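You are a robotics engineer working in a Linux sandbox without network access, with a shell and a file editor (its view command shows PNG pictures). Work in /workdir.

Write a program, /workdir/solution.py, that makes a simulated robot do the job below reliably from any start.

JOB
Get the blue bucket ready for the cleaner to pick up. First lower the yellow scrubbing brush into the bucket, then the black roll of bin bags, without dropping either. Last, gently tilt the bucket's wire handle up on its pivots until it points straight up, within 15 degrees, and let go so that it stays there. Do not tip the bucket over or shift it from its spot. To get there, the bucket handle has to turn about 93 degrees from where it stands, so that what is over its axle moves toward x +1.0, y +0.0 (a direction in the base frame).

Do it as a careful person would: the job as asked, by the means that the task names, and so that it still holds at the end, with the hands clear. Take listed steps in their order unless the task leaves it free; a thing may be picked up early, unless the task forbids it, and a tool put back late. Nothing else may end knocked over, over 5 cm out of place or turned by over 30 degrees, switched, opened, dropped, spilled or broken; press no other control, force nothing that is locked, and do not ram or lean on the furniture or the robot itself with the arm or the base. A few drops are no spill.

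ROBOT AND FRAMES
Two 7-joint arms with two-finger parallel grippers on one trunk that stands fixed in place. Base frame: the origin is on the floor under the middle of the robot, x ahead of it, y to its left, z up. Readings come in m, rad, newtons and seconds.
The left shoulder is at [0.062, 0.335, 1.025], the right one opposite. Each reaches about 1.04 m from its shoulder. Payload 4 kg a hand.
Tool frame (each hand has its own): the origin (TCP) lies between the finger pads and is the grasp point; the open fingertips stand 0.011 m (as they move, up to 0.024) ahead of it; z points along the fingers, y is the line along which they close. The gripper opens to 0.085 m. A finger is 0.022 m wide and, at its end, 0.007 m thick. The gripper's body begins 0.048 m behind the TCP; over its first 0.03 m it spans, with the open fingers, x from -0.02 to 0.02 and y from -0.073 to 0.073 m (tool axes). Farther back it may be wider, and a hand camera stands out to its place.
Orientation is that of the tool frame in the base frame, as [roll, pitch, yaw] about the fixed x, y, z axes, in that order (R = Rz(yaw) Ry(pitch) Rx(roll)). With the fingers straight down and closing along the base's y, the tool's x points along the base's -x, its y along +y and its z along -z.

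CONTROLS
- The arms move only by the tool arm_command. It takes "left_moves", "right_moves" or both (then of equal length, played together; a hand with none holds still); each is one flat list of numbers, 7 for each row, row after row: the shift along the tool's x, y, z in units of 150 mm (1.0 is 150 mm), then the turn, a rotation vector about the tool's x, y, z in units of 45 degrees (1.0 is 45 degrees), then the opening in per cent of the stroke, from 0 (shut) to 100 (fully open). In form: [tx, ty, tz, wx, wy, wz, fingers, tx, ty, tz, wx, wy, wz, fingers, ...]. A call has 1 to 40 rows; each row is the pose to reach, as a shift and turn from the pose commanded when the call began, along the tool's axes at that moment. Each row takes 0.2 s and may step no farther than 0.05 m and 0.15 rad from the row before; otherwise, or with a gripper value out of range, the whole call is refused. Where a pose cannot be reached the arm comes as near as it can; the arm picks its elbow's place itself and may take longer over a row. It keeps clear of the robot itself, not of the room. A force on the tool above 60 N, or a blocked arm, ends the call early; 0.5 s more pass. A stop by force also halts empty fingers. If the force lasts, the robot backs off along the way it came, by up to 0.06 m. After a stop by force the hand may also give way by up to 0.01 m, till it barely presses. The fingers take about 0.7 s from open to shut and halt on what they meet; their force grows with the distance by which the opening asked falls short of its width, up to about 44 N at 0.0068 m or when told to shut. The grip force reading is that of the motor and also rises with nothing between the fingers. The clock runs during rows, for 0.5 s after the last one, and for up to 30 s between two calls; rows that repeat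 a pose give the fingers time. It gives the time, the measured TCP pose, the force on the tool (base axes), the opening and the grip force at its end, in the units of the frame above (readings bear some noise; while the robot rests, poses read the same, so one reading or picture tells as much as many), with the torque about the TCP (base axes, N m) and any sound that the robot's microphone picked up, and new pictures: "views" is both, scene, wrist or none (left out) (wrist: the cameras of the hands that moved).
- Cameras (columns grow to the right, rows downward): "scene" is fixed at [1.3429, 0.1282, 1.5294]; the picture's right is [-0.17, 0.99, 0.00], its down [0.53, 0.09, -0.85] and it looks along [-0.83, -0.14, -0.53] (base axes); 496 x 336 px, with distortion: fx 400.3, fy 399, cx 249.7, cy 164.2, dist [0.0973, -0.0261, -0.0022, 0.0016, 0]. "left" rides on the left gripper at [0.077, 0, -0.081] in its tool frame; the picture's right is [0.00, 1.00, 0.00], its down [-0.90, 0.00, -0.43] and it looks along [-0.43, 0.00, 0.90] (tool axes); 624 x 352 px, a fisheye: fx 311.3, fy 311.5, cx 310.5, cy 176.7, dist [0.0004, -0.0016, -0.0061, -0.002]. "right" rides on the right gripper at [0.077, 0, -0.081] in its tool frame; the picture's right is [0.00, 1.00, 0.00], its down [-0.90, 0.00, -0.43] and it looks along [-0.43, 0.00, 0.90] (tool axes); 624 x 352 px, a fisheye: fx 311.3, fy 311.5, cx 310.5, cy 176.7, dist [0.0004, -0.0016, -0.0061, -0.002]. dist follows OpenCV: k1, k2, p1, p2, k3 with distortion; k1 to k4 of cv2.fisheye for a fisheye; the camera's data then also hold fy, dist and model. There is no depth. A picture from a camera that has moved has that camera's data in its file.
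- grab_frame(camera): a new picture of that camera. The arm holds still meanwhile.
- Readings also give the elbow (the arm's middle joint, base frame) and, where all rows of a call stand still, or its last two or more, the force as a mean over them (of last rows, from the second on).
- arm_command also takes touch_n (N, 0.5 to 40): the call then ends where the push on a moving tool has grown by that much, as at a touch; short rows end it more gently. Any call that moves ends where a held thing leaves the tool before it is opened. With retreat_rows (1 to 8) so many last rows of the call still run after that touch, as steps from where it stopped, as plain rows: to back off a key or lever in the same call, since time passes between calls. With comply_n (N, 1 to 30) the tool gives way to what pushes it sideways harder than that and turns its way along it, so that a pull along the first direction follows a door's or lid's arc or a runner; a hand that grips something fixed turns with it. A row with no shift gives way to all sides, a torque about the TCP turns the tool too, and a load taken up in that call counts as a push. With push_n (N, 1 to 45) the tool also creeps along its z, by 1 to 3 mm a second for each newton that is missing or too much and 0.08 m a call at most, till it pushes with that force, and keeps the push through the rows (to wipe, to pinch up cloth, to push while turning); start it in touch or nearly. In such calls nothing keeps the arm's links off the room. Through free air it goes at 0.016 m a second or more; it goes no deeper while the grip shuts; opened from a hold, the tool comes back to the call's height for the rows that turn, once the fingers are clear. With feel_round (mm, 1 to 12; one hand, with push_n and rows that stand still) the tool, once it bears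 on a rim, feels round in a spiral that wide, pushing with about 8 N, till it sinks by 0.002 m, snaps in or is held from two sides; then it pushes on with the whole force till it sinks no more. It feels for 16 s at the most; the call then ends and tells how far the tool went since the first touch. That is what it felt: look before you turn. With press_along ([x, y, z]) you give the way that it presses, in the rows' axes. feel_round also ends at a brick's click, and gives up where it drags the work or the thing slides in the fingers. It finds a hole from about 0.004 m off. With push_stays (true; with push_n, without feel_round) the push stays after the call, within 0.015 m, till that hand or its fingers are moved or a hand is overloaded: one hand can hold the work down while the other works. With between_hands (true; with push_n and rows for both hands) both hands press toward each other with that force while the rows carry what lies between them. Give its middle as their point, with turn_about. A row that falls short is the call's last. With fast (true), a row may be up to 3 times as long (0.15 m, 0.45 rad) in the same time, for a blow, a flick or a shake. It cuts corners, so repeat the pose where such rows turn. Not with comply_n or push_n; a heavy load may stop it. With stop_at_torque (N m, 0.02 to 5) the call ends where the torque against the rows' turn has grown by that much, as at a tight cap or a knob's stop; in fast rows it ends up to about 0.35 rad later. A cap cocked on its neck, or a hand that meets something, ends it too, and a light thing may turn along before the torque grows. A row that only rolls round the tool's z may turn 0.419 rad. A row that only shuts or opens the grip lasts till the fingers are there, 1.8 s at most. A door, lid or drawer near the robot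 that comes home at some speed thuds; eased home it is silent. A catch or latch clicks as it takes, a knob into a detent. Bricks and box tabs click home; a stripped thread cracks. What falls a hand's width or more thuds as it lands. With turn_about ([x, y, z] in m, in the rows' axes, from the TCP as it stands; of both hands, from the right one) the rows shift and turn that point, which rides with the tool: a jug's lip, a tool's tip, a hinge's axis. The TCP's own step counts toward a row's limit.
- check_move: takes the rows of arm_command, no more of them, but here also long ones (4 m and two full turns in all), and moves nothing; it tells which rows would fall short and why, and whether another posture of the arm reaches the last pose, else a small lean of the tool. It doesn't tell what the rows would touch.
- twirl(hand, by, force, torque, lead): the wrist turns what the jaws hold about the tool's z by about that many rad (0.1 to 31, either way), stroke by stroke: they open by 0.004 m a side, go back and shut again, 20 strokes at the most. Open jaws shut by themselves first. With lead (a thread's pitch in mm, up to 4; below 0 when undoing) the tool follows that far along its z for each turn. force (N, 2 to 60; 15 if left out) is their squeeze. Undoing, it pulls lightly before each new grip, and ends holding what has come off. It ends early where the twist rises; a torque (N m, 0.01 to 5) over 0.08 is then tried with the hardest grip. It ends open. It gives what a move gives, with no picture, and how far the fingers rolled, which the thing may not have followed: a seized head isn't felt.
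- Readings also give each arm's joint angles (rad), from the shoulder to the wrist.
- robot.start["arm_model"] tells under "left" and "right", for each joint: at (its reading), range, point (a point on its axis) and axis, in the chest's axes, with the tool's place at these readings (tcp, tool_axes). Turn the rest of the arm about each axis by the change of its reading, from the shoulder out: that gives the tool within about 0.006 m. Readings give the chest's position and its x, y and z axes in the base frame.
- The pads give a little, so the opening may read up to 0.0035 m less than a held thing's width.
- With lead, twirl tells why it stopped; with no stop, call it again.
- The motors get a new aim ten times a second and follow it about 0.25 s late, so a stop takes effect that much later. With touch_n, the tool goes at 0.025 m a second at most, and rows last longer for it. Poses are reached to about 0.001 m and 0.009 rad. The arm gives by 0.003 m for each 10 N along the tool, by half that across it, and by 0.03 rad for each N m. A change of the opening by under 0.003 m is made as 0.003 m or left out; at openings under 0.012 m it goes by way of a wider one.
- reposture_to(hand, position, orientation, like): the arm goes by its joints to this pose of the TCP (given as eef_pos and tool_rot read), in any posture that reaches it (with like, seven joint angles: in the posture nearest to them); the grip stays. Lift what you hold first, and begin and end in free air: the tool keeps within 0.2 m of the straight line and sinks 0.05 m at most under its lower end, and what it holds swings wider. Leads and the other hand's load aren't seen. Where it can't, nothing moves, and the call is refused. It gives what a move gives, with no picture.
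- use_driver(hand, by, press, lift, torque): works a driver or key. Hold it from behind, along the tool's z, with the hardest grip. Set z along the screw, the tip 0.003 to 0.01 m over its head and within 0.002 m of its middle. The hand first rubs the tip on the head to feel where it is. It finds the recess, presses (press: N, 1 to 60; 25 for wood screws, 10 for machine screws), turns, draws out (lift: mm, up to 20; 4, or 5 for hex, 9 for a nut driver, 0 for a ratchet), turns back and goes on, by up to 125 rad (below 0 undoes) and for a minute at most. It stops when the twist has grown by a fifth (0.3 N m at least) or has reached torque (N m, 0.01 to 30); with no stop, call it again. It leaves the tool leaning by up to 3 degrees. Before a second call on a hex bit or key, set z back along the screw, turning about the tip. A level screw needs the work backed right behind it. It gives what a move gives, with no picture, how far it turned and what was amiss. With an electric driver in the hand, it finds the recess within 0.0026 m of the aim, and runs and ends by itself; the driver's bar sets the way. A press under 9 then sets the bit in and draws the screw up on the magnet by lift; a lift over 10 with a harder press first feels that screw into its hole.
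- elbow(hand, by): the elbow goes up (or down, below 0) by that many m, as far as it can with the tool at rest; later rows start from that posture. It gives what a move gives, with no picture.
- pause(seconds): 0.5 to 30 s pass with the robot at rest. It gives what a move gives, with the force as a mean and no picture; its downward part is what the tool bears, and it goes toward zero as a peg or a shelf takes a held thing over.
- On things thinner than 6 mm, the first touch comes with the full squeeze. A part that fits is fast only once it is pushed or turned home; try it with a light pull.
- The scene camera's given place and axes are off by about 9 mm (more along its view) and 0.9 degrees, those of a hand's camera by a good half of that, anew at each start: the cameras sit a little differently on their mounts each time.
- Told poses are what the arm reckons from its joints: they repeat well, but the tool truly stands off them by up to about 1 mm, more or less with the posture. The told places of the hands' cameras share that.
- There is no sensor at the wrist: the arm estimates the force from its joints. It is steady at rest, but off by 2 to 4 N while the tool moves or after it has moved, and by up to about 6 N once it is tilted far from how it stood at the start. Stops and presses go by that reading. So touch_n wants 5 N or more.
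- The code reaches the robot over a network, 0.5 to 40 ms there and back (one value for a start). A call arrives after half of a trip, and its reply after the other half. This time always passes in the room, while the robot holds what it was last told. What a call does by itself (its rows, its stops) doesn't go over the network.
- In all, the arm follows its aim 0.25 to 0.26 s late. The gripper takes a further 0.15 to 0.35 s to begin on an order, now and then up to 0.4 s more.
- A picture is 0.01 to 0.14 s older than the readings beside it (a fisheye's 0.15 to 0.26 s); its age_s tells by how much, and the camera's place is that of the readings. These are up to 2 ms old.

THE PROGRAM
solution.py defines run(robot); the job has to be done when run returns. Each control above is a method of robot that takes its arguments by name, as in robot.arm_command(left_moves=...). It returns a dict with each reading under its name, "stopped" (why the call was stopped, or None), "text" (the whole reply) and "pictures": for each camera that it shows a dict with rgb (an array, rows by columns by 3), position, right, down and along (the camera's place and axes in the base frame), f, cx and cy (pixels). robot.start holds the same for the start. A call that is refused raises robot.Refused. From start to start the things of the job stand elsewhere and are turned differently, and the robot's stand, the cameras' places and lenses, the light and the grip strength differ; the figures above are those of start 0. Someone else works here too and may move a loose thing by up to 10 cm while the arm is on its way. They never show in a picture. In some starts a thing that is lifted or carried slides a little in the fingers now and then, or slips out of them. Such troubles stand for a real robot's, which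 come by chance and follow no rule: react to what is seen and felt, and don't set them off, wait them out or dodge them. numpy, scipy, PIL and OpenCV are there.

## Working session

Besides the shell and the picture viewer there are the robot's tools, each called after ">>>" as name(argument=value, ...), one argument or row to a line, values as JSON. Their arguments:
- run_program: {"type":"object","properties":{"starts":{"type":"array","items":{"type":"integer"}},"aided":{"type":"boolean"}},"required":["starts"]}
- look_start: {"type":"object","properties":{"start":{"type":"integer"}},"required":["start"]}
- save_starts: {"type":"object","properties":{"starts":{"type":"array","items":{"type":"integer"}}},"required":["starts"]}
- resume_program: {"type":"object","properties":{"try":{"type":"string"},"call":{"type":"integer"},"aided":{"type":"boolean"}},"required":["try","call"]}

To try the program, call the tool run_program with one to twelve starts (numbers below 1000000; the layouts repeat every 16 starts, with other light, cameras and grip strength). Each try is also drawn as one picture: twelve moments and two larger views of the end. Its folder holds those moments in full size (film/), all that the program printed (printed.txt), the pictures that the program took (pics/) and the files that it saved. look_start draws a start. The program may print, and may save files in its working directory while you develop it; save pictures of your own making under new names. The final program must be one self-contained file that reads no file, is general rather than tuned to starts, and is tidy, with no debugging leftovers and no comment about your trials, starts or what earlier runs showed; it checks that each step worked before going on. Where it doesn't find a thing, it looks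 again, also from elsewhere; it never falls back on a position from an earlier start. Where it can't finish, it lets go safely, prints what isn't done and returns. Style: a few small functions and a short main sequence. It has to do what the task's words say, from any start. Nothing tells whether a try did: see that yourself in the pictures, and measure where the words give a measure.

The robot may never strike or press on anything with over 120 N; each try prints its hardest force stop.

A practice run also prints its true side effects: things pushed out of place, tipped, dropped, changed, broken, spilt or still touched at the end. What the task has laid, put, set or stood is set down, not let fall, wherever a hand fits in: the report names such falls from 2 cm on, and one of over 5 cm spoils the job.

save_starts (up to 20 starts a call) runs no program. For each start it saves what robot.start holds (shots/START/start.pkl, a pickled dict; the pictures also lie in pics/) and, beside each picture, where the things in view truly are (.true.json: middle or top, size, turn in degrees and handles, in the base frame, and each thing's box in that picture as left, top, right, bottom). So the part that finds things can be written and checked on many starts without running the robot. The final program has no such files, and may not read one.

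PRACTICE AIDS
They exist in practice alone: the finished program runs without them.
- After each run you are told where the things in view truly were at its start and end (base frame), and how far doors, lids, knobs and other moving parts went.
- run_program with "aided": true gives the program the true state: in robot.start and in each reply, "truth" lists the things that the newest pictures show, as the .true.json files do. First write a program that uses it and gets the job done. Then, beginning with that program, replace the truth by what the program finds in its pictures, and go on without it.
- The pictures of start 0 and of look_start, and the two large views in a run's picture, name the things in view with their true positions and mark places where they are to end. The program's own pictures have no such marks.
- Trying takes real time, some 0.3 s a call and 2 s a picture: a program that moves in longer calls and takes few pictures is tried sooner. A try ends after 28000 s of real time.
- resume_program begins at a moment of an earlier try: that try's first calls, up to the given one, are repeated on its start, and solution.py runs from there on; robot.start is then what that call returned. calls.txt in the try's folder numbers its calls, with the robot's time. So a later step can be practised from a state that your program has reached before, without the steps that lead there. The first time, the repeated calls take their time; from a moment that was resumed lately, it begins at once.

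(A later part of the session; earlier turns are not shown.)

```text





























































































































































































































































































































































































































































































































































.

start 21: the program ran to its end; ended at 86 s after 31 calls; force stops 0; side effects: none; picture: runs/007_start21/film.png
truly, at the start (base frame, m): scrubbing brush middle [0.627, 0.343, 0.762], turned 12.0 degrees; bucket middle [0.681, 0.035, 0.852], turned -172.0 degrees; banded roll of bin bags middle [0.783, -0.242, 0.815], turned 149.0 degrees; bucket handle middle [0.663, 0.166, 0.958], turned to 93.0 degrees (shut 93.0, open -93.0)
truly, at the end (base frame, m): scrubbing brush middle [0.668, 0.021, 0.766], turned -42.0 degrees; bucket middle [0.681, 0.035, 0.852], turned -172.0 degrees; banded roll of bin bags middle [0.72, 0.077, 0.819], turned -179.0 degrees; bucket handle middle [0.663, 0.166, 0.958], turned to 93.0 degrees (shut 93.0, open -93.0)
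truly, parts that move: bucket handle turns from 93 (shut) to -93 (open) degrees: 93 at the start, 93 to 93 on the way, 93 at the end; stamp drawer slides from 0 (shut) to 380 (open) mm: 0 at the start, 0 to 0 on the way, 0 at the end; label drawer slides from 0 (shut) to 380 (open) mm: 0 at the start, 0 to 0 on the way, 0 at the end; punnet drawer slides from 0 (shut) to 380 (open) mm: 0 at the start, 0 to 0 on the way, 0 at the end; tare key slides from 0 (shut) to 2 (open) mm: -0 at the start, -0 to -0 on the way, -0 at the end; scale power key slides from 0 (shut) to 2 (open) mm: -0 at the start, -0 to -0 on the way, -0 at the end; emergency stop slides from 0 (shut) to 7 (open) mm: 0 at the start, 0 to 0 on the way, 0 at the end; inspection light switch turns from 0 (shut) to 90 (open) degrees: 0 at the start, 0 to 0 on the way, 0 at the end
 0.166, 0.958] None None 93.0
low by [ 0.0004 -0.0003 -0.0003]
r carryright t 82.5 p [0.719 0.077 0.884] err [ 0.1 -0.1 -0.8] 0.0 op 0.07 F [-0.5, 1.4, 2.7] q [0.46, 0.93, -0.13, 1.07, 0.03, 0.64, 0.15]  []
       scrubbing brus [0.668, 0.021, 0.766] -42.0 0 None
       bucket [0.681, 0.035, 0.852] -172.0 0 None
       banded roll of [0.72, 0.077, 0.819] -179.0 0 None
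       bucket handle [0.663, 0.166, 0.958] None None 93.0
r carryright t 86.1 p [0.688 0.044 1.196] err [ 0.8 -0.4  0. ] 0.007 op 0.07 F [-0.4, 0.5, -1.1] q [0.46, 0.73, -0.14, 0.45, 0.01, 1.41, 0.16]  []
       scrubbing brus [0.668, 0.021, 0.766] -42.0 0 None
       bucket [0.681, 0.035, 0.852] -172.0 0 None
       banded roll of [0.72, 0.077, 0.819] -179.0 0 None
       bucket handle [0.663, 0.166, 0.958] None None 93.0




































































































































































































































































































































































































































































































































































































































































































































































































































































































































































































































































































































































































































































































































































































































































































































































































































































































































































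.

start 22: the program ran to its end; ended at 84 s after 31 calls; force stops 0; side effects: none; picture: runs/007_start22/film.png
truly, at the start (base frame, m): scrubbing brush middle [0.615, 0.291, 0.762], turned -162.0 degrees; bucket middle [0.67, 0.05, 0.852], turned -90.0 degrees; banded roll of bin bags middle [0.709, -0.448, 0.815], turned 176.0 degrees; bucket handle middle [0.537, 0.05, 0.958], turned to 93.0 degrees (shut 93.0, open -93.0)
truly, at the end (base frame, m): scrubbing brush middle [0.658, 0.035, 0.766], turned 135.0 degrees; bucket middle [0.67, 0.05, 0.852], turned -90.0 degrees; banded roll of bin bags middle [0.708, 0.092, 0.819], turned -134.0 degrees; bucket handle middle [0.537, 0.05, 0.958], turned to 93.0 degrees (shut 93.0, open -93.0)
truly, parts that move: bucket handle turns from 93 (shut) to -93 (open) degrees: 93 at the start, 93 to 93 on the way, 93 at the end; stamp drawer slides from 0 (shut) to 380 (open) mm: 0 at the start, 0 to 0 on the way, 0 at the end; punnet drawer slides from 0 (shut) to 380 (open) mm: 0 at the start, 0 to 0 on the way, 0 at the end; emergency stop slides from 0 (shut) to 7 (open) mm: 0 at the start, 0 to 0 on the way, 0 at the end; inspection light switch turns from 0 (shut) to 90 (open) degrees: 0 at the start, 0 to 0 on the way, 0 at the end; tare key slides from 0 (shut) to 2 (open) mm: -0 at the start, -0 to -0 on the way, -0 at the end; scale power key slides from 0 (shut) to 2 (open) mm: -0 at the start, -0 to -0 on the way, -0 at the end; cloth drawer slides from 0 (shut) to 380 (open) mm: 0 at the start, 0 to 0 on the way, 0 at the end
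[0.537, 0.05, 0.958] None None 93.0
low by [0.0001 0.0003 0.0002]
r carryright t 80.1 p [0.707 0.092 0.885] err [-0.7 -0.4 -0.5] 0.0 op 0.0699 F [1.0, 0.7, -0.8] q [0.58, 0.92, 0.09, 1.08, -0.25, 0.65, 0.32]  []
       scrubbing brus [0.658, 0.035, 0.766] 135.0 0 None
       bucket [0.67, 0.05, 0.852] -90.0 0 None
       banded roll of [0.708, 0.092, 0.819] -134.0 0 None
       bucket handle [0.537, 0.05, 0.958] None None 93.0
r carryright t 83.6 p [0.677 0.06  1.196] err [-0.   0.3  0.6] 0.007 op 0.0699 F [0.6, 0.3, -1.2] q [0.56, 0.72, 0.12, 0.46, -0.19, 1.42, 0.19]  []
       scrubbing brus [0.658, 0.035, 0.766] 135.0 0 None
       bucket [0.67, 0.05, 0.852] -90.0 0 None
       banded roll of [0.708, 0.092, 0.819] -134.0 0 None
       bucket handle [0.537, 0.05, 0.958] None None 93.0


































































































































































































































































































































































































































































































































































































































































































































































































































































































































































































































































































































































































































































































































































































































































































































































































































































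

































































































.

start 23: the program ran to its end; ended at 87 s after 31 calls; force stops 0; side effects: none; picture: runs/007_start23/film.png
truly, at the start (base frame, m): scrubbing brush middle [0.683, 0.221, 0.762], turned 94.0 degrees; bucket middle [0.67, -0.05, 0.852], turned -90.0 degrees; banded roll of bin bags middle [0.739, -0.49, 0.815], turned -67.0 degrees; bucket handle middle [0.537, -0.05, 0.958], turned to 93.0 degrees (shut 93.0, open -93.0)
truly, at the end (base frame, m): scrubbing brush middle [0.658, -0.063, 0.766], turned 133.0 degrees; bucket middle [0.67, -0.05, 0.852], turned -90.0 degrees; banded roll of bin bags middle [0.713, -0.013, 0.819], turned -21.0 degrees; bucket handle middle [0.537, -0.05, 0.958], turned to 93.0 degrees (shut 93.0, open -93.0)
truly, parts that move: bucket handle turns from 93 (shut) to -93 (open) degrees: 93 at the start, 93 to 93 on the way, 93 at the end; stamp drawer slides from 0 (shut) to 380 (open) mm: 0 at the start, 0 to 0 on the way, 0 at the end; jog button slides from 0 (shut) to 3 (open) mm: -0 at the start, -0 to -0 on the way, -0 at the end; stop button slides from 0 (shut) to 3 (open) mm: -0 at the start, -0 to -0 on the way, -0 at the end; count reset button slides from 0 (shut) to 3 (open) mm: -0 at the start, -0 to -0 on the way, -0 at the end; start button slides from 0 (shut) to 3 (open) mm: -0 at the start, -0 to -0 on the way, -0 at the end; inspection light switch turns from 0 (shut) to 90 (open) degrees: 0 at the start, 0 to 0 on the way, 0 at the end; punnet drawer slides from 0 (shut) to 380 (open) mm: 0 at the start, 0 to 0 on the way, 0 at the end
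-0.05, 0.958] None None 93.0
low by [-0.0006  0.0003  0.    ]
r carryright t 83.8 p [ 0.713 -0.012  0.885] err [0.3 0.  0.2] 0.0 op 0.07 F [-3.6, 1.5, -0.3] q [0.5, 0.81, 0.16, 1.31, -0.39, 0.53, 0.45]  []
       scrubbing brus [0.658, -0.063, 0.766] 133.0 0 None
       bucket [0.67, -0.05, 0.852] -90.0 0 None
       banded roll of [0.713, -0.013, 0.819] -21.0 0 None
       bucket handle [0.537, -0.05, 0.958] None None 93.0
r carryright t 87.4 p [ 0.683 -0.04   1.196] err [ 0.  -1.6 -0.4] 0.005 op 0.07 F [-2.2, 1.1, 1.6] q [0.48, 0.59, 0.23, 0.7, -0.27, 1.36, 0.26]  []
       scrubbing brus [0.658, -0.063, 0.766] 133.0 0 None
       bucket [0.67, -0.05, 0.852] -90.0 0 None
       banded roll of [0.713, -0.013, 0.819] -21.0 0 None
       bucket handle [0.537, -0.05, 0.958] None None 93.0


































































































































































































































































































































































































































































































































































































































































































































































































































































































































































































































































































































































































































































































































































































































































































































































































































































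

































































































.

start 24: the program ran to its end; ended at 89 s after 31 calls; force stops 0; side effects: none; picture: runs/007_start24/film.png
truly, at the start (base frame, m): scrubbing brush middle [0.623, 0.442, 0.762], turned 69.0 degrees; bucket middle [0.67, 0.0, 0.852], turned -90.0 degrees; banded roll of bin bags middle [0.559, -0.435, 0.815], turned -150.0 degrees; bucket handle middle [0.537, 0.0, 0.958], turned to 93.0 degrees (shut 93.0, open -93.0)
truly, at the end (base frame, m): scrubbing brush middle [0.656, -0.012, 0.766], turned -45.0 degrees; bucket middle [0.67, 0.0, 0.852], turned -90.0 degrees; banded roll of bin bags middle [0.711, 0.04, 0.819], turned -102.0 degrees; bucket handle middle [0.537, 0.0, 0.958], turned to 93.0 degrees (shut 93.0, open -93.0)
truly, parts that move: bucket handle turns from 93 (shut) to -93 (open) degrees: 93 at the start, 93 to 93 on the way, 93 at the end; stamp drawer slides from 0 (shut) to 380 (open) mm: 0 at the start, 0 to 0 on the way, 0 at the end; label drawer slides from 0 (shut) to 380 (open) mm: 0 at the start, 0 to 0 on the way, 0 at the end; punnet drawer slides from 0 (shut) to 380 (open) mm: 0 at the start, 0 to 0 on the way, 0 at the end; emergency stop slides from 0 (shut) to 7 (open) mm: 0 at the start, 0 to 0 on the way, 0 at the end; inspection light switch turns from 0 (shut) to 90 (open) degrees: 0 at the start, 0 to 0 on the way, 0 at the end; tare key slides from 0 (shut) to 2 (open) mm: -0 at the start, -0 to -0 on the way, -0 at the end; scale power key slides from 0 (shut) to 2 (open) mm: -0 at the start, -0 to -0 on the way, -0 at the end
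et handle [0.537, 0.0, 0.958] None None 93.0
low by [ 0.0001 -0.0003  0.0001]
r carryright t 85.0 p [0.711 0.04  0.885] err [0. 0. 0.] 0.0 op 0.0699 F [-0.5, -2.1, -1.2] q [0.4, 0.87, -0.18, 1.19, 0.09, 0.57, 0.1]  []
       scrubbing brus [0.656, -0.012, 0.766] -45.0 0 None
       bucket [0.67, 0.0, 0.852] -90.0 0 None
       banded roll of [0.711, 0.04, 0.819] -102.0 0 None
       bucket handle [0.537, 0.0, 0.958] None None 93.0
r carryright t 88.8 p [0.683 0.012 1.196] err [0.7 0.2 0.5] 0.005 op 0.0699 F [-0.6, -1.5, -1.3] q [0.41, 0.7, -0.19, 0.48, 0.06, 1.45, 0.12]  []
       scrubbing brus [0.656, -0.012, 0.766] -45.0 0 None
       bucket [0.67, 0.0, 0.852] -90.0 0 None
       banded roll of [0.711, 0.04, 0.819] -102.0 0 None
       bucket handle [0.537, 0.0, 0.958] None None 93.0


































































































































































































































































































































































































































































































































































































































































































































































































































































































































































































































































































































































































































































































































































































































































































































































































































































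

































































































.

start 25: the program ran to its end; ended at 89 s after 31 calls; force stops 0; side effects: none; picture: runs/007_start25/film.png
truly, at the start (base frame, m): scrubbing brush middle [0.751, 0.401, 0.762], turned 52.0 degrees; bucket middle [0.759, -0.037, 0.852], turned 179.0 degrees; banded roll of bin bags middle [0.802, -0.504, 0.815], turned -81.0 degrees; bucket handle middle [0.762, 0.096, 0.958], turned to 93.0 degrees (shut 93.0, open -93.0)
truly, at the end (base frame, m): scrubbing brush middle [0.746, -0.05, 0.766], turned -47.0 degrees; bucket middle [0.759, -0.037, 0.852], turned 179.0 degrees; banded roll of bin bags middle [0.801, 0.003, 0.819], turned -36.0 degrees; bucket handle middle [0.762, 0.096, 0.958], turned to 93.0 degrees (shut 93.0, open -93.0)
truly, parts that move: bucket handle turns from 93 (shut) to -93 (open) degrees: 93 at the start, 93 to 93 on the way, 93 at the end; print button slides from 0 (shut) to 3 (open) mm: -0 at the start, -0 to -0 on the way, -0 at the end; stamp drawer slides from 0 (shut) to 380 (open) mm: 0 at the start, 0 to 0 on the way, 0 at the end; label drawer slides from 0 (shut) to 380 (open) mm: 0 at the start, 0 to 0 on the way, 0 at the end; start button slides from 0 (shut) to 3 (open) mm: -0 at the start, -0 to -0 on the way, -0 at the end; punnet drawer slides from 0 (shut) to 380 (open) mm: 0 at the start, 0 to 0 on the way, 0 at the end; emergency stop slides from 0 (shut) to 7 (open) mm: 0 at the start, 0 to 0 on the way, 0 at the end; tare key slides from 0 (shut) to 2 (open) mm: -0 at the start, -0 to -0 on the way, -0 at the end
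96, 0.958] None None 93.0
low by [0.0005 0.0002 0.0002]
r carryright t 85.1 p [0.802 0.002 0.885] err [ 0.   0.  -0.1] 0.0 op 0.0705 F [1.0, -0.7, -1.5] q [0.48, 1.03, 0.29, 0.85, -0.48, 0.8, 0.43]  []
       scrubbing brus [0.746, -0.05, 0.766] -47.0 0 None
       bucket [0.759, -0.037, 0.852] 179.0 0 None
       banded roll of [0.801, 0.003, 0.819] -36.0 0 None
       bucket handle [0.762, 0.096, 0.958] None None 93.0
r carryright t 88.6 p [ 0.756 -0.031  1.195] err [-0.4  0.8  0.4] 0.009 op 0.0705 F [2.4, -2.1, -2.0] q [0.43, 0.75, 0.31, 0.44, -0.38, 1.36, 0.28]  []
       scrubbing brus [0.746, -0.05, 0.766] -47.0 0 None
       bucket [0.759, -0.037, 0.852] 179.0 0 None
       banded roll of [0.801, 0.003, 0.819] -36.0 0 None
       bucket handle [0.762, 0.096, 0.958] None None 93.0


































































































































































































































































































































































































































































































































































































































































































































































































































































































































































































































































































































































































































































































































































































































































































































































































































































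

































































































.

start 27: the program ran to its end; ended at 87 s after 31 calls; force stops 0; side effects: none; picture: runs/007_start27/film.png
truly, at the start (base frame, m): scrubbing brush middle [0.737, 0.45, 0.762], turned 51.0 degrees; bucket middle [0.7, 0.03, 0.852], turned 174.0 degrees; banded roll of bin bags middle [0.767, -0.335, 0.815], turned -107.0 degrees; bucket handle middle [0.713, 0.162, 0.958], turned to 93.0 degrees (shut 93.0, open -93.0)
truly, at the end (base frame, m): scrubbing brush middle [0.688, 0.017, 0.766], turned -43.0 degrees; bucket middle [0.7, 0.03, 0.852], turned 174.0 degrees; banded roll of bin bags middle [0.739, 0.072, 0.819], turned -69.0 degrees; bucket handle middle [0.713, 0.162, 0.958], turned to 93.0 degrees (shut 93.0, open -93.0)
truly, parts that move: bucket handle turns from 93 (shut) to -93 (open) degrees: 93 at the start, 93 to 93 on the way, 93 at the end; stamp drawer slides from 0 (shut) to 380 (open) mm: 0 at the start, 0 to 0 on the way, 0 at the end; label drawer slides from 0 (shut) to 380 (open) mm: 0 at the start, 0 to 0 on the way, 0 at the end; start button slides from 0 (shut) to 3 (open) mm: -0 at the start, -0 to -0 on the way, -0 at the end; stop button slides from 0 (shut) to 3 (open) mm: -0 at the start, -0 to -0 on the way, -0 at the end; punnet drawer slides from 0 (shut) to 380 (open) mm: 0 at the start, 0 to 0 on the way, 0 at the end; inspection light switch turns from 0 (shut) to 90 (open) degrees: 0 at the start, 0 to 0 on the way, 0 at the end; emergency stop slides from 0 (shut) to 7 (open) mm: 0 at the start, 0 to 0 on the way, 0 at the end
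0.713, 0.162, 0.958] None None 93.0
low by [ 0.001  -0.0001 -0.0001]
r carryright t 83.7 p [0.74  0.072 0.885] err [-0.1  0.   0. ] 0.002 op 0.0699 F [-0.3, 0.4, 1.1] q [0.52, 0.96, 0.07, 0.98, -0.25, 0.7, 0.33]  []
       scrubbing brus [0.688, 0.017, 0.766] -43.0 0 None
       bucket [0.7, 0.03, 0.852] 174.0 0 None
       banded roll of [0.739, 0.072, 0.819] -69.0 0 None
       bucket handle [0.713, 0.162, 0.958] None None 93.0
r carryright t 87.3 p [0.704 0.039 1.19 ] err [-0.6  0.4 -5.4] 0.003 op 0.0699 F [1.2, -0.7, 0.8] q [0.5, 0.74, 0.1, 0.46, -0.19, 1.38, 0.22]  []
       scrubbing brus [0.688, 0.017, 0.766] -43.0 0 None
       bucket [0.7, 0.03, 0.852] 174.0 0 None
       banded roll of [0.739, 0.072, 0.819] -69.0 0 None
       bucket handle [0.713, 0.162, 0.958] None None 93.0


































































































































































































































































































































































































































































































































































































































































































































































































































































































































































































































































































































































































































































































































































































































































































































































































































































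

































































































.

start 28: the program ran to its end; ended at 86 s after 31 calls; force stops 0; side effects: none; picture: runs/007_start28/film.png
truly, at the start (base frame, m): scrubbing brush middle [0.617, 0.28, 0.762], turned -27.0 degrees; bucket middle [0.627, -0.149, 0.852], turned 0.0 degrees; banded roll of bin bags middle [0.692, -0.381, 0.815], turned -178.0 degrees; bucket handle middle [0.626, -0.282, 0.958], turned to 93.0 degrees (shut 93.0, open -93.0)
truly, at the end (base frame, m): scrubbing brush middle [0.612, -0.16, 0.766], turned -57.0 degrees; bucket middle [0.627, -0.149, 0.852], turned 0.0 degrees; banded roll of bin bags middle [0.674, -0.116, 0.819], turned 143.0 degrees; bucket handle middle [0.626, -0.282, 0.958], turned to 93.0 degrees (shut 93.0, open -93.0)
truly, parts that move: bucket handle turns from 93 (shut) to -93 (open) degrees: 93 at the start, 93 to 93 on the way, 93 at the end; stamp drawer slides from 0 (shut) to 380 (open) mm: 0 at the start, 0 to 0 on the way, 0 at the end; label drawer slides from 0 (shut) to 380 (open) mm: 0 at the start, 0 to 0 on the way, 0 at the end; punnet drawer slides from 0 (shut) to 380 (open) mm: 0 at the start, 0 to 0 on the way, 0 at the end; emergency stop slides from 0 (shut) to 7 (open) mm: 0 at the start, 0 to 0 on the way, 0 at the end
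, -0.282, 0.958] None None 93.0
low by [0.0004 0.0008 0.0001]
r carryright t 82.3 p [ 0.674 -0.116  0.885] err [0.1 0.1 0. ] 0.0 op 0.07 F [-1.1, 3.5, 1.6] q [0.7, 0.73, 0.66, 1.64, -1.07, 0.58, 1.0]  []
       scrubbing brus [0.612, -0.16, 0.766] -57.0 0 None
       bucket [0.627, -0.149, 0.852] 0.0 0 None
       banded roll of [0.674, -0.116, 0.819] 143.0 0 None
       bucket handle [0.626, -0.282, 0.958] None None 93.0
r carryright t 85.9 p [ 0.639 -0.138  1.196] err [-1.5  1.1 -0.4] 0.008 op 0.07 F [-0.5, 2.4, -0.9] q [0.83, 0.44, 0.99, 1.11, -0.61, 1.29, 0.49]  []
       scrubbing brus [0.612, -0.16, 0.766] -57.0 0 None
       bucket [0.627, -0.149, 0.852] 0.0 0 None
       banded roll of [0.674, -0.116, 0.819] 143.0 0 None
       bucket handle [0.626, -0.282, 0.958] None None 93.0


































































































































































































































































































































































































































































































































































































































































































































































































































































































































































































































































































































































































































































































































































































































































































































































































































































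

































































































.

start 29: the program ran to its end; ended at 84 s after 31 calls; force stops 0; side effects: none; picture: runs/007_start29/film.png
truly, at the start (base frame, m): scrubbing brush middle [0.735, 0.211, 0.762], turned -53.0 degrees; bucket middle [0.74, -0.083, 0.852], turned -90.0 degrees; banded roll of bin bags middle [0.728, -0.465, 0.815], turned 140.0 degrees; bucket handle middle [0.607, -0.084, 0.958], turned to 93.0 degrees (shut 93.0, open -93.0)
truly, at the end (base frame, m): scrubbing brush middle [0.726, -0.095, 0.766], turned -51.0 degrees; bucket middle [0.74, -0.083, 0.852], turned -90.0 degrees; banded roll of bin bags middle [0.784, -0.047, 0.819], turned -179.0 degrees; bucket handle middle [0.607, -0.084, 0.958], turned to 93.0 degrees (shut 93.0, open -93.0)
truly, parts that move: bucket handle turns from 93 (shut) to -93 (open) degrees: 93 at the start, 93 to 93 on the way, 93 at the end; stamp drawer slides from 0 (shut) to 380 (open) mm: 0 at the start, 0 to 0 on the way, 0 at the end; punnet drawer slides from 0 (shut) to 380 (open) mm: 0 at the start, 0 to 0 on the way, 0 at the end; tare key slides from 0 (shut) to 2 (open) mm: -0 at the start, -0 to -0 on the way, -0 at the end; scale power key slides from 0 (shut) to 2 (open) mm: -0 at the start, -0 to -0 on the way, -0 at the end; cloth drawer slides from 0 (shut) to 380 (open) mm: 0 at the start, 0 to 0 on the way, 0 at the end; emergency stop slides from 0 (shut) to 7 (open) mm: 0 at the start, 0 to 0 on the way, 0 at the end; inspection light switch turns from 0 (shut) to 90 (open) degrees: 0 at the start, 0 to 0 on the way, 0 at the end
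one None 93.0
low by [ 0.0001 -0.0005 -0.0002]
r carryright t 80.1 p [ 0.784 -0.048  0.884] err [ 0.  -0.1  0. ] 0.0 op 0.0699 F [-1.0, -2.5, 1.8] q [0.66, 1.02, 0.8, 1.08, -1.05, 0.88, 0.75]  []
       scrubbing brus [0.726, -0.095, 0.766] -51.0 0 None
       bucket [0.74, -0.083, 0.852] -90.0 0 None
       banded roll of [0.784, -0.047, 0.819] -179.0 0 None
       bucket handle [0.607, -0.084, 0.958] None None 93.0
r carryright t 83.6 p [ 0.749 -0.074  1.195] err [ 0.8  0.7 -0.2] 0.006 op 0.0699 F [-0.4, -1.2, 0.7] q [0.49, 0.78, 0.87, 0.43, -0.85, 1.52, 0.35]  []
       scrubbing brus [0.726, -0.095, 0.766] -51.0 0 None
       bucket [0.74, -0.083, 0.852] -90.0 0 None
       banded roll of [0.784, -0.047, 0.819] -179.0 0 None
       bucket handle [0.607, -0.084, 0.958] None None 93.0


































































































































































































































































































































































































































































































































































































































































































































































































































































































































































































































































































































































































































































































































































































































































































































































































































































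

































































































.

start 30: the program ran to its end; ended at 85 s after 31 calls; force stops 0; side effects: none; picture: runs/007_start30/film.png
truly, at the start (base frame, m): scrubbing brush middle [0.625, 0.355, 0.762], turned 147.0 degrees; bucket middle [0.695, 0.081, 0.852], turned -85.0 degrees; banded roll of bin bags middle [0.746, -0.305, 0.815], turned 131.0 degrees; bucket handle middle [0.563, 0.068, 0.958], turned to 93.0 degrees (shut 93.0, open -93.0)
truly, at the end (base frame, m): scrubbing brush middle [0.684, 0.067, 0.766], turned 141.0 degrees; bucket middle [0.695, 0.081, 0.852], turned -85.0 degrees; banded roll of bin bags middle [0.732, 0.124, 0.819], turned 171.0 degrees; bucket handle middle [0.563, 0.068, 0.958], turned to 93.0 degrees (shut 93.0, open -93.0)
truly, parts that move: bucket handle turns from 93 (shut) to -93 (open) degrees: 93 at the start, 93 to 93 on the way, 93 at the end; stamp drawer slides from 0 (shut) to 380 (open) mm: 0 at the start, 0 to 0 on the way, 0 at the end; punnet drawer slides from 0 (shut) to 380 (open) mm: 0 at the start, 0 to 0 on the way, 0 at the end; tare key slides from 0 (shut) to 2 (open) mm: -0 at the start, -0 to -0 on the way, -0 at the end; scale power key slides from 0 (shut) to 2 (open) mm: -0 at the start, -0 to -0 on the way, -0 at the end; inspection light switch turns from 0 (shut) to 90 (open) degrees: 0 at the start, 0 to 0 on the way, 0 at the end; emergency stop slides from 0 (shut) to 7 (open) mm: 0 at the start, 0 to 0 on the way, 0 at the end; count reset button slides from 0 (shut) to 3 (open) mm: -0 at the start, -0 to -0 on the way, -0 at the end
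68, 0.958] None None 93.0
low by [0.0013 0.0003 0.0001]
r carryright t 81.2 p [0.732 0.125 0.885] err [-0.1  0.   0. ] 0.004 op 0.0704 F [1.1, -3.0, -2.6] q [0.55, 1.02, -0.04, 0.84, -0.07, 0.77, 0.22]  []
       scrubbing brus [0.684, 0.067, 0.766] 141.0 0 None
       bucket [0.695, 0.081, 0.852] -85.0 0 None
       banded roll of [0.732, 0.124, 0.819] 171.0 0 None
       bucket handle [0.563, 0.068, 0.958] None None 93.0
r carryright t 84.7 p [0.692 0.083 1.19 ] err [ 0.3 -1.4 -5.1] 0.007 op 0.0704 F [2.8, -1.6, -1.8] q [0.52, 0.72, -0.05, 0.52, -0.07, 1.28, 0.19]  []
       scrubbing brus [0.684, 0.067, 0.766] 141.0 0 None
       bucket [0.695, 0.081, 0.852] -85.0 0 None
       banded roll of [0.732, 0.124, 0.819] 171.0 0 None
       bucket handle [0.563, 0.068, 0.958] None None 93.0


































































































































































































































































































































































































































































































































































































































































































































































































































































































































































































































































































































































































































































































































































































































































































































































































































































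

































































































.
```

```bash
cd /workdir; ls; ls dev runs; cat dev/motion.py
```

```text
dev
pics
runs
shots
solution.py
start0
summ.py
dev:
aided1.py
aided2.py
cal003.npy
cam.py
data.py
fitrim.py
fitrim2.py
held.py
motion.py
moves.py

runs:
002_start2
003_start2
004_start0
005_start1
005_start2
005_start3
005_start4
005_start5
005_start9
006_start10
006_start11
006_start12
006_start13
006_start14
006_start15
006_start4
006_start6
006_start7
006_start8
007_start17
007_start18
007_start19
007_start21
007_start22
007_start23
007_start24
007_start25
007_start27
007_start28
007_start29
007_start30
import itertools

import cv2
import numpy as np
from scipy import ndimage
from scipy.optimize import least_squares
from scipy.spatial.transform import Rotation

UP = np.array([0.0, 0.0, 1.0])
DEG = np.pi / 180

# Sizes in metres; heights are over the counter.
BUCKET_TOP, BUCKET_FLOOR, FLOOR_RADIUS, MOUTH_RADIUS = 0.265, 0.004, 0.100, 0.128
LIP_RADIUS, LIP_HEIGHT, LIP_ROUNDING = 0.1335, 0.260, 0.005
PIVOT_HEIGHT, HANDLE_RADIUS, HANDLE_AT_REST = 0.245, 0.146, 93 * DEG
GRIP_RADIUS, GRIP_LENGTH = 0.0095, 0.082
ROLL_RADIUS, ROLL_LENGTH = 0.026, 0.190
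UPPER_ARM, FOREARM, WRIST_TO_TCP, STROKE = 0.421, 0.314, 0.310, 0.085


# ---------------------------------------------------------------- geometry

def heading(angle):
    return np.array([np.cos(angle), np.sin(angle), 0.0])


def bearing(vector):
    return np.arctan2(vector[1], vector[0])


def wrap(angle):
    return (angle + np.pi) % (2 * np.pi) - np.pi


def turn(vector):
    return Rotation.from_rotvec(vector).as_matrix()


def frame(position=(0, 0, 0), axes=np.eye(3)):
    pose = np.eye(4)
    pose[:3, :3], pose[:3, 3] = axes, position
    return pose


def apply(pose, points):
    return np.asarray(points) @ pose[:3, :3].T + pose[:3, 3]


def shifted(pose, by):
    return frame(by) @ pose


def tool_axes(yaw, lean=0.0, roll=0.0):
    """Fingers down and camera toward `yaw`; `lean` swings the fingertips that way."""
    return turn(yaw * UP) @ turn([0, -lean, 0]) @ turn([np.pi + roll, 0, 0])


def box_edges(x, y, z):
    corners = np.array(list(itertools.product(x, y, z)))
    return np.vstack([np.linspace(a, b, 2 + int(np.linalg.norm(b - a) / 0.015))
                      for a, b in itertools.combinations(corners, 2) if np.sum(a != b) == 1])


def rings(radii, heights, count=16):
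    around = np.array([heading(a) for a in np.arange(count) * 2 * np.pi / count])
    return np.vstack([r * around + h * UP for r, h in np.broadcast(radii, heights)])


def fingertip(opening):
    """How far the fingertips stand ahead of the TCP."""
    return 0.024 - 0.013 * (opening / STROKE) ** 2.2


def hand_outline(opening):
    half = opening / 2
    finger = np.vstack([box_edges((-0.011, 0.011), (half, half + 0.012), (-0.025, fingertip(opening))),
                        box_edges((-0.02, 0.02), (half + 0.01, half + 0.033), (-0.05, -0.025)),
                        box_edges((-0.008, 0.008), (0.04, 0.066 + 0.1 * opening), (-0.095, -0.055))])
    plug = box_edges((-0.055, -0.03), (-0.02, 0.02), (-0.122, -0.083))
    camera = box_edges((0.066, 0.1), (-0.014, 0.014), (-0.115, -0.081))
    module = box_edges((0.04, 0.08), (-0.046, 0.046), (-0.162, -0.138))
    wrist = rings(0.04, -np.arange(0.1, 0.28, 0.02), 12)
    return np.vstack([finger, finger * (1, -1, 1), plug, camera, module, wrist])


def bucket_clearance(points, foot):
    """Least distance of the points from the bucket's wall, lip and resting handle."""
    radius, height = np.hypot(*(points - foot)[:, :2].T), points[:, 2] - foot[2]
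    nearest = np.clip(height, 0, BUCKET_TOP)
    wall = FLOOR_RADIUS + (MOUTH_RADIUS - FLOOR_RADIUS) * nearest / BUCKET_TOP
    lip = np.hypot(radius - 0.143, height - np.clip(height, 0.237, 0.253)) - 0.014
    return min(np.hypot(radius - wall, height - nearest).min(), lip.min())


# ---------------------------------------------------------------- arms

class Unfinished(Exception):
    """A step cannot be done."""


class Arm:
    def __init__(self, robot, side):
        self.robot, self.side, self.reply = robot, side, robot.start
        self.outward = 1 if side == "left" else -1
        self.shoulder = np.add(robot.start["chest position"], robot.start["arm_model"][side]["point"][1])
        self.aperture = STROKE

    @property
    def pose(self):
        axes = Rotation.from_euler("xyz", self.reply[self.side + "_tool_rot"]).as_matrix()
        return frame(self.reply[self.side + "_eef_pos"], axes)

    @property
    def opening(self):
        return self.reply[self.side + "_opening"]

    def facing(self, point):
        return bearing(point - self.shoulder)

    def reaches(self, pose):
        """Whether the wrist is in range, and its bend within limits with the elbow up."""
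        wrist = apply(pose, -WRIST_TO_TCP * UP) - self.shoulder
        span = np.linalg.norm(wrist)
        if not 0.28 < span < UPPER_ARM + FOREARM - 0.015:
            return False
        dip = np.arccos((span ** 2 + FOREARM ** 2 - UPPER_ARM ** 2) / (2 * span * FOREARM))
        slope = np.arcsin(wrist[2] / span) - dip
        forearm = np.cos(slope) * heading(bearing(wrist)) + np.sin(slope) * UP
        return forearm @ pose[:3, 2] > np.cos(1.9)

    def leaned(self, pose, about):
        """The pose, swung outward about a point of the tool just as far as reach demands."""
        pivot = apply(pose, about)
        axis = heading(self.facing(pivot) - np.pi / 2)
        swung = pose
        for angle in np.arange(1, 60) * DEG:
            if self.reaches(swung):
                break
            swung = frame(pivot, turn(angle * axis)) @ shifted(pose, -pivot)
        return swung

    def swing_twist(self, pose):
        """Splits an attitude so that blending never turns the wrist through its stop."""
        normal = np.cross(-UP, pose[:3, 2])
        swing = normal / np.sinc(np.arccos(np.clip(-pose[2, 2], -1, 1)) / np.pi)
        ahead = self.facing(pose[:3, 3])
        return np.append(swing, ahead + wrap(bearing(turn(-swing) @ pose[:3, 0]) - ahead))

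    def route(self, poses, about=(0, 0, 0), spacing=0.02):
        """Reachable poses that carry a point of the tool straight from each pose to the next."""
        route = []
        for a, b in zip(poses, poses[1:]):
            start, end = (np.append(apply(p, about), self.swing_twist(p)) for p in (a, b))
            count = 1 + int(np.linalg.norm((end - start) * [1, 1, 1, 0.2, 0.2, 0.2, 0.2]) / spacing)
            for state in np.linspace(start, end, count + 1)[1:]:
                axes = turn(state[3:6]) @ tool_axes(state[6])
                route.append(self.leaned(frame(state[:3] - axes @ about, axes), about))
        return route

    def follow(self, route, step=0.035, **options):
        """Plays a route, easing in and out, at most `step` a row. False if it was stopped."""
        route = [self.pose] + list(route)
        turns = [Rotation.from_matrix(a[:3, :3].T @ b[:3, :3]).as_rotvec() for a, b in zip(route, route[1:])]
        shifts = np.diff([pose[:3, 3] for pose in route], axis=0)
        cost = np.hypot(np.linalg.norm(shifts, axis=1) / step, np.linalg.norm(turns, axis=1) / min(0.12, 5 * step))
        marks = np.append(0, np.cumsum(cost + 1e-6))
        count = int(marks[-1]) + 3
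        paces = np.minimum(np.minimum(np.arange(count), np.arange(count)[::-1]) + 1, 3)
        rows = []
        for place in np.interp(np.cumsum(paces) / paces.sum() * marks[-1], marks, np.arange(len(marks))):
            i = min(int(place), len(turns) - 1)
            part = place - i
            rows.append(frame(route[i][:3, 3] + part * shifts[i], route[i][:3, :3] @ turn(part * turns[i])))
        return all(self.play(rows[i:i + 40], **options) for i in range(0, len(rows), 40))

    def play(self, poses, **options):
        back, moves = np.linalg.inv(self.pose), []
        for pose in poses:
            change = back @ pose
            moves += [*change[:3, 3] / 0.15, *Rotation.from_matrix(change[:3, :3]).as_rotvec() / (np.pi / 4),
                      100 * self.aperture / STROKE]
        self.reply = self.robot.arm_command(**{self.side + "_moves": [float(m) for m in moves]}, **options)
        return not self.reply["stopped"] and np.linalg.norm(self.pose[:3, 3] - poses[-1][:3, 3]) < 0.01

    def go(self, *poses, about=(0, 0, 0), **options):
        return self.follow(self.route([self.pose, *poses], about), **options)

    def set_fingers(self, aperture):
        self.aperture = aperture
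        self.play([self.pose] * 5)
```

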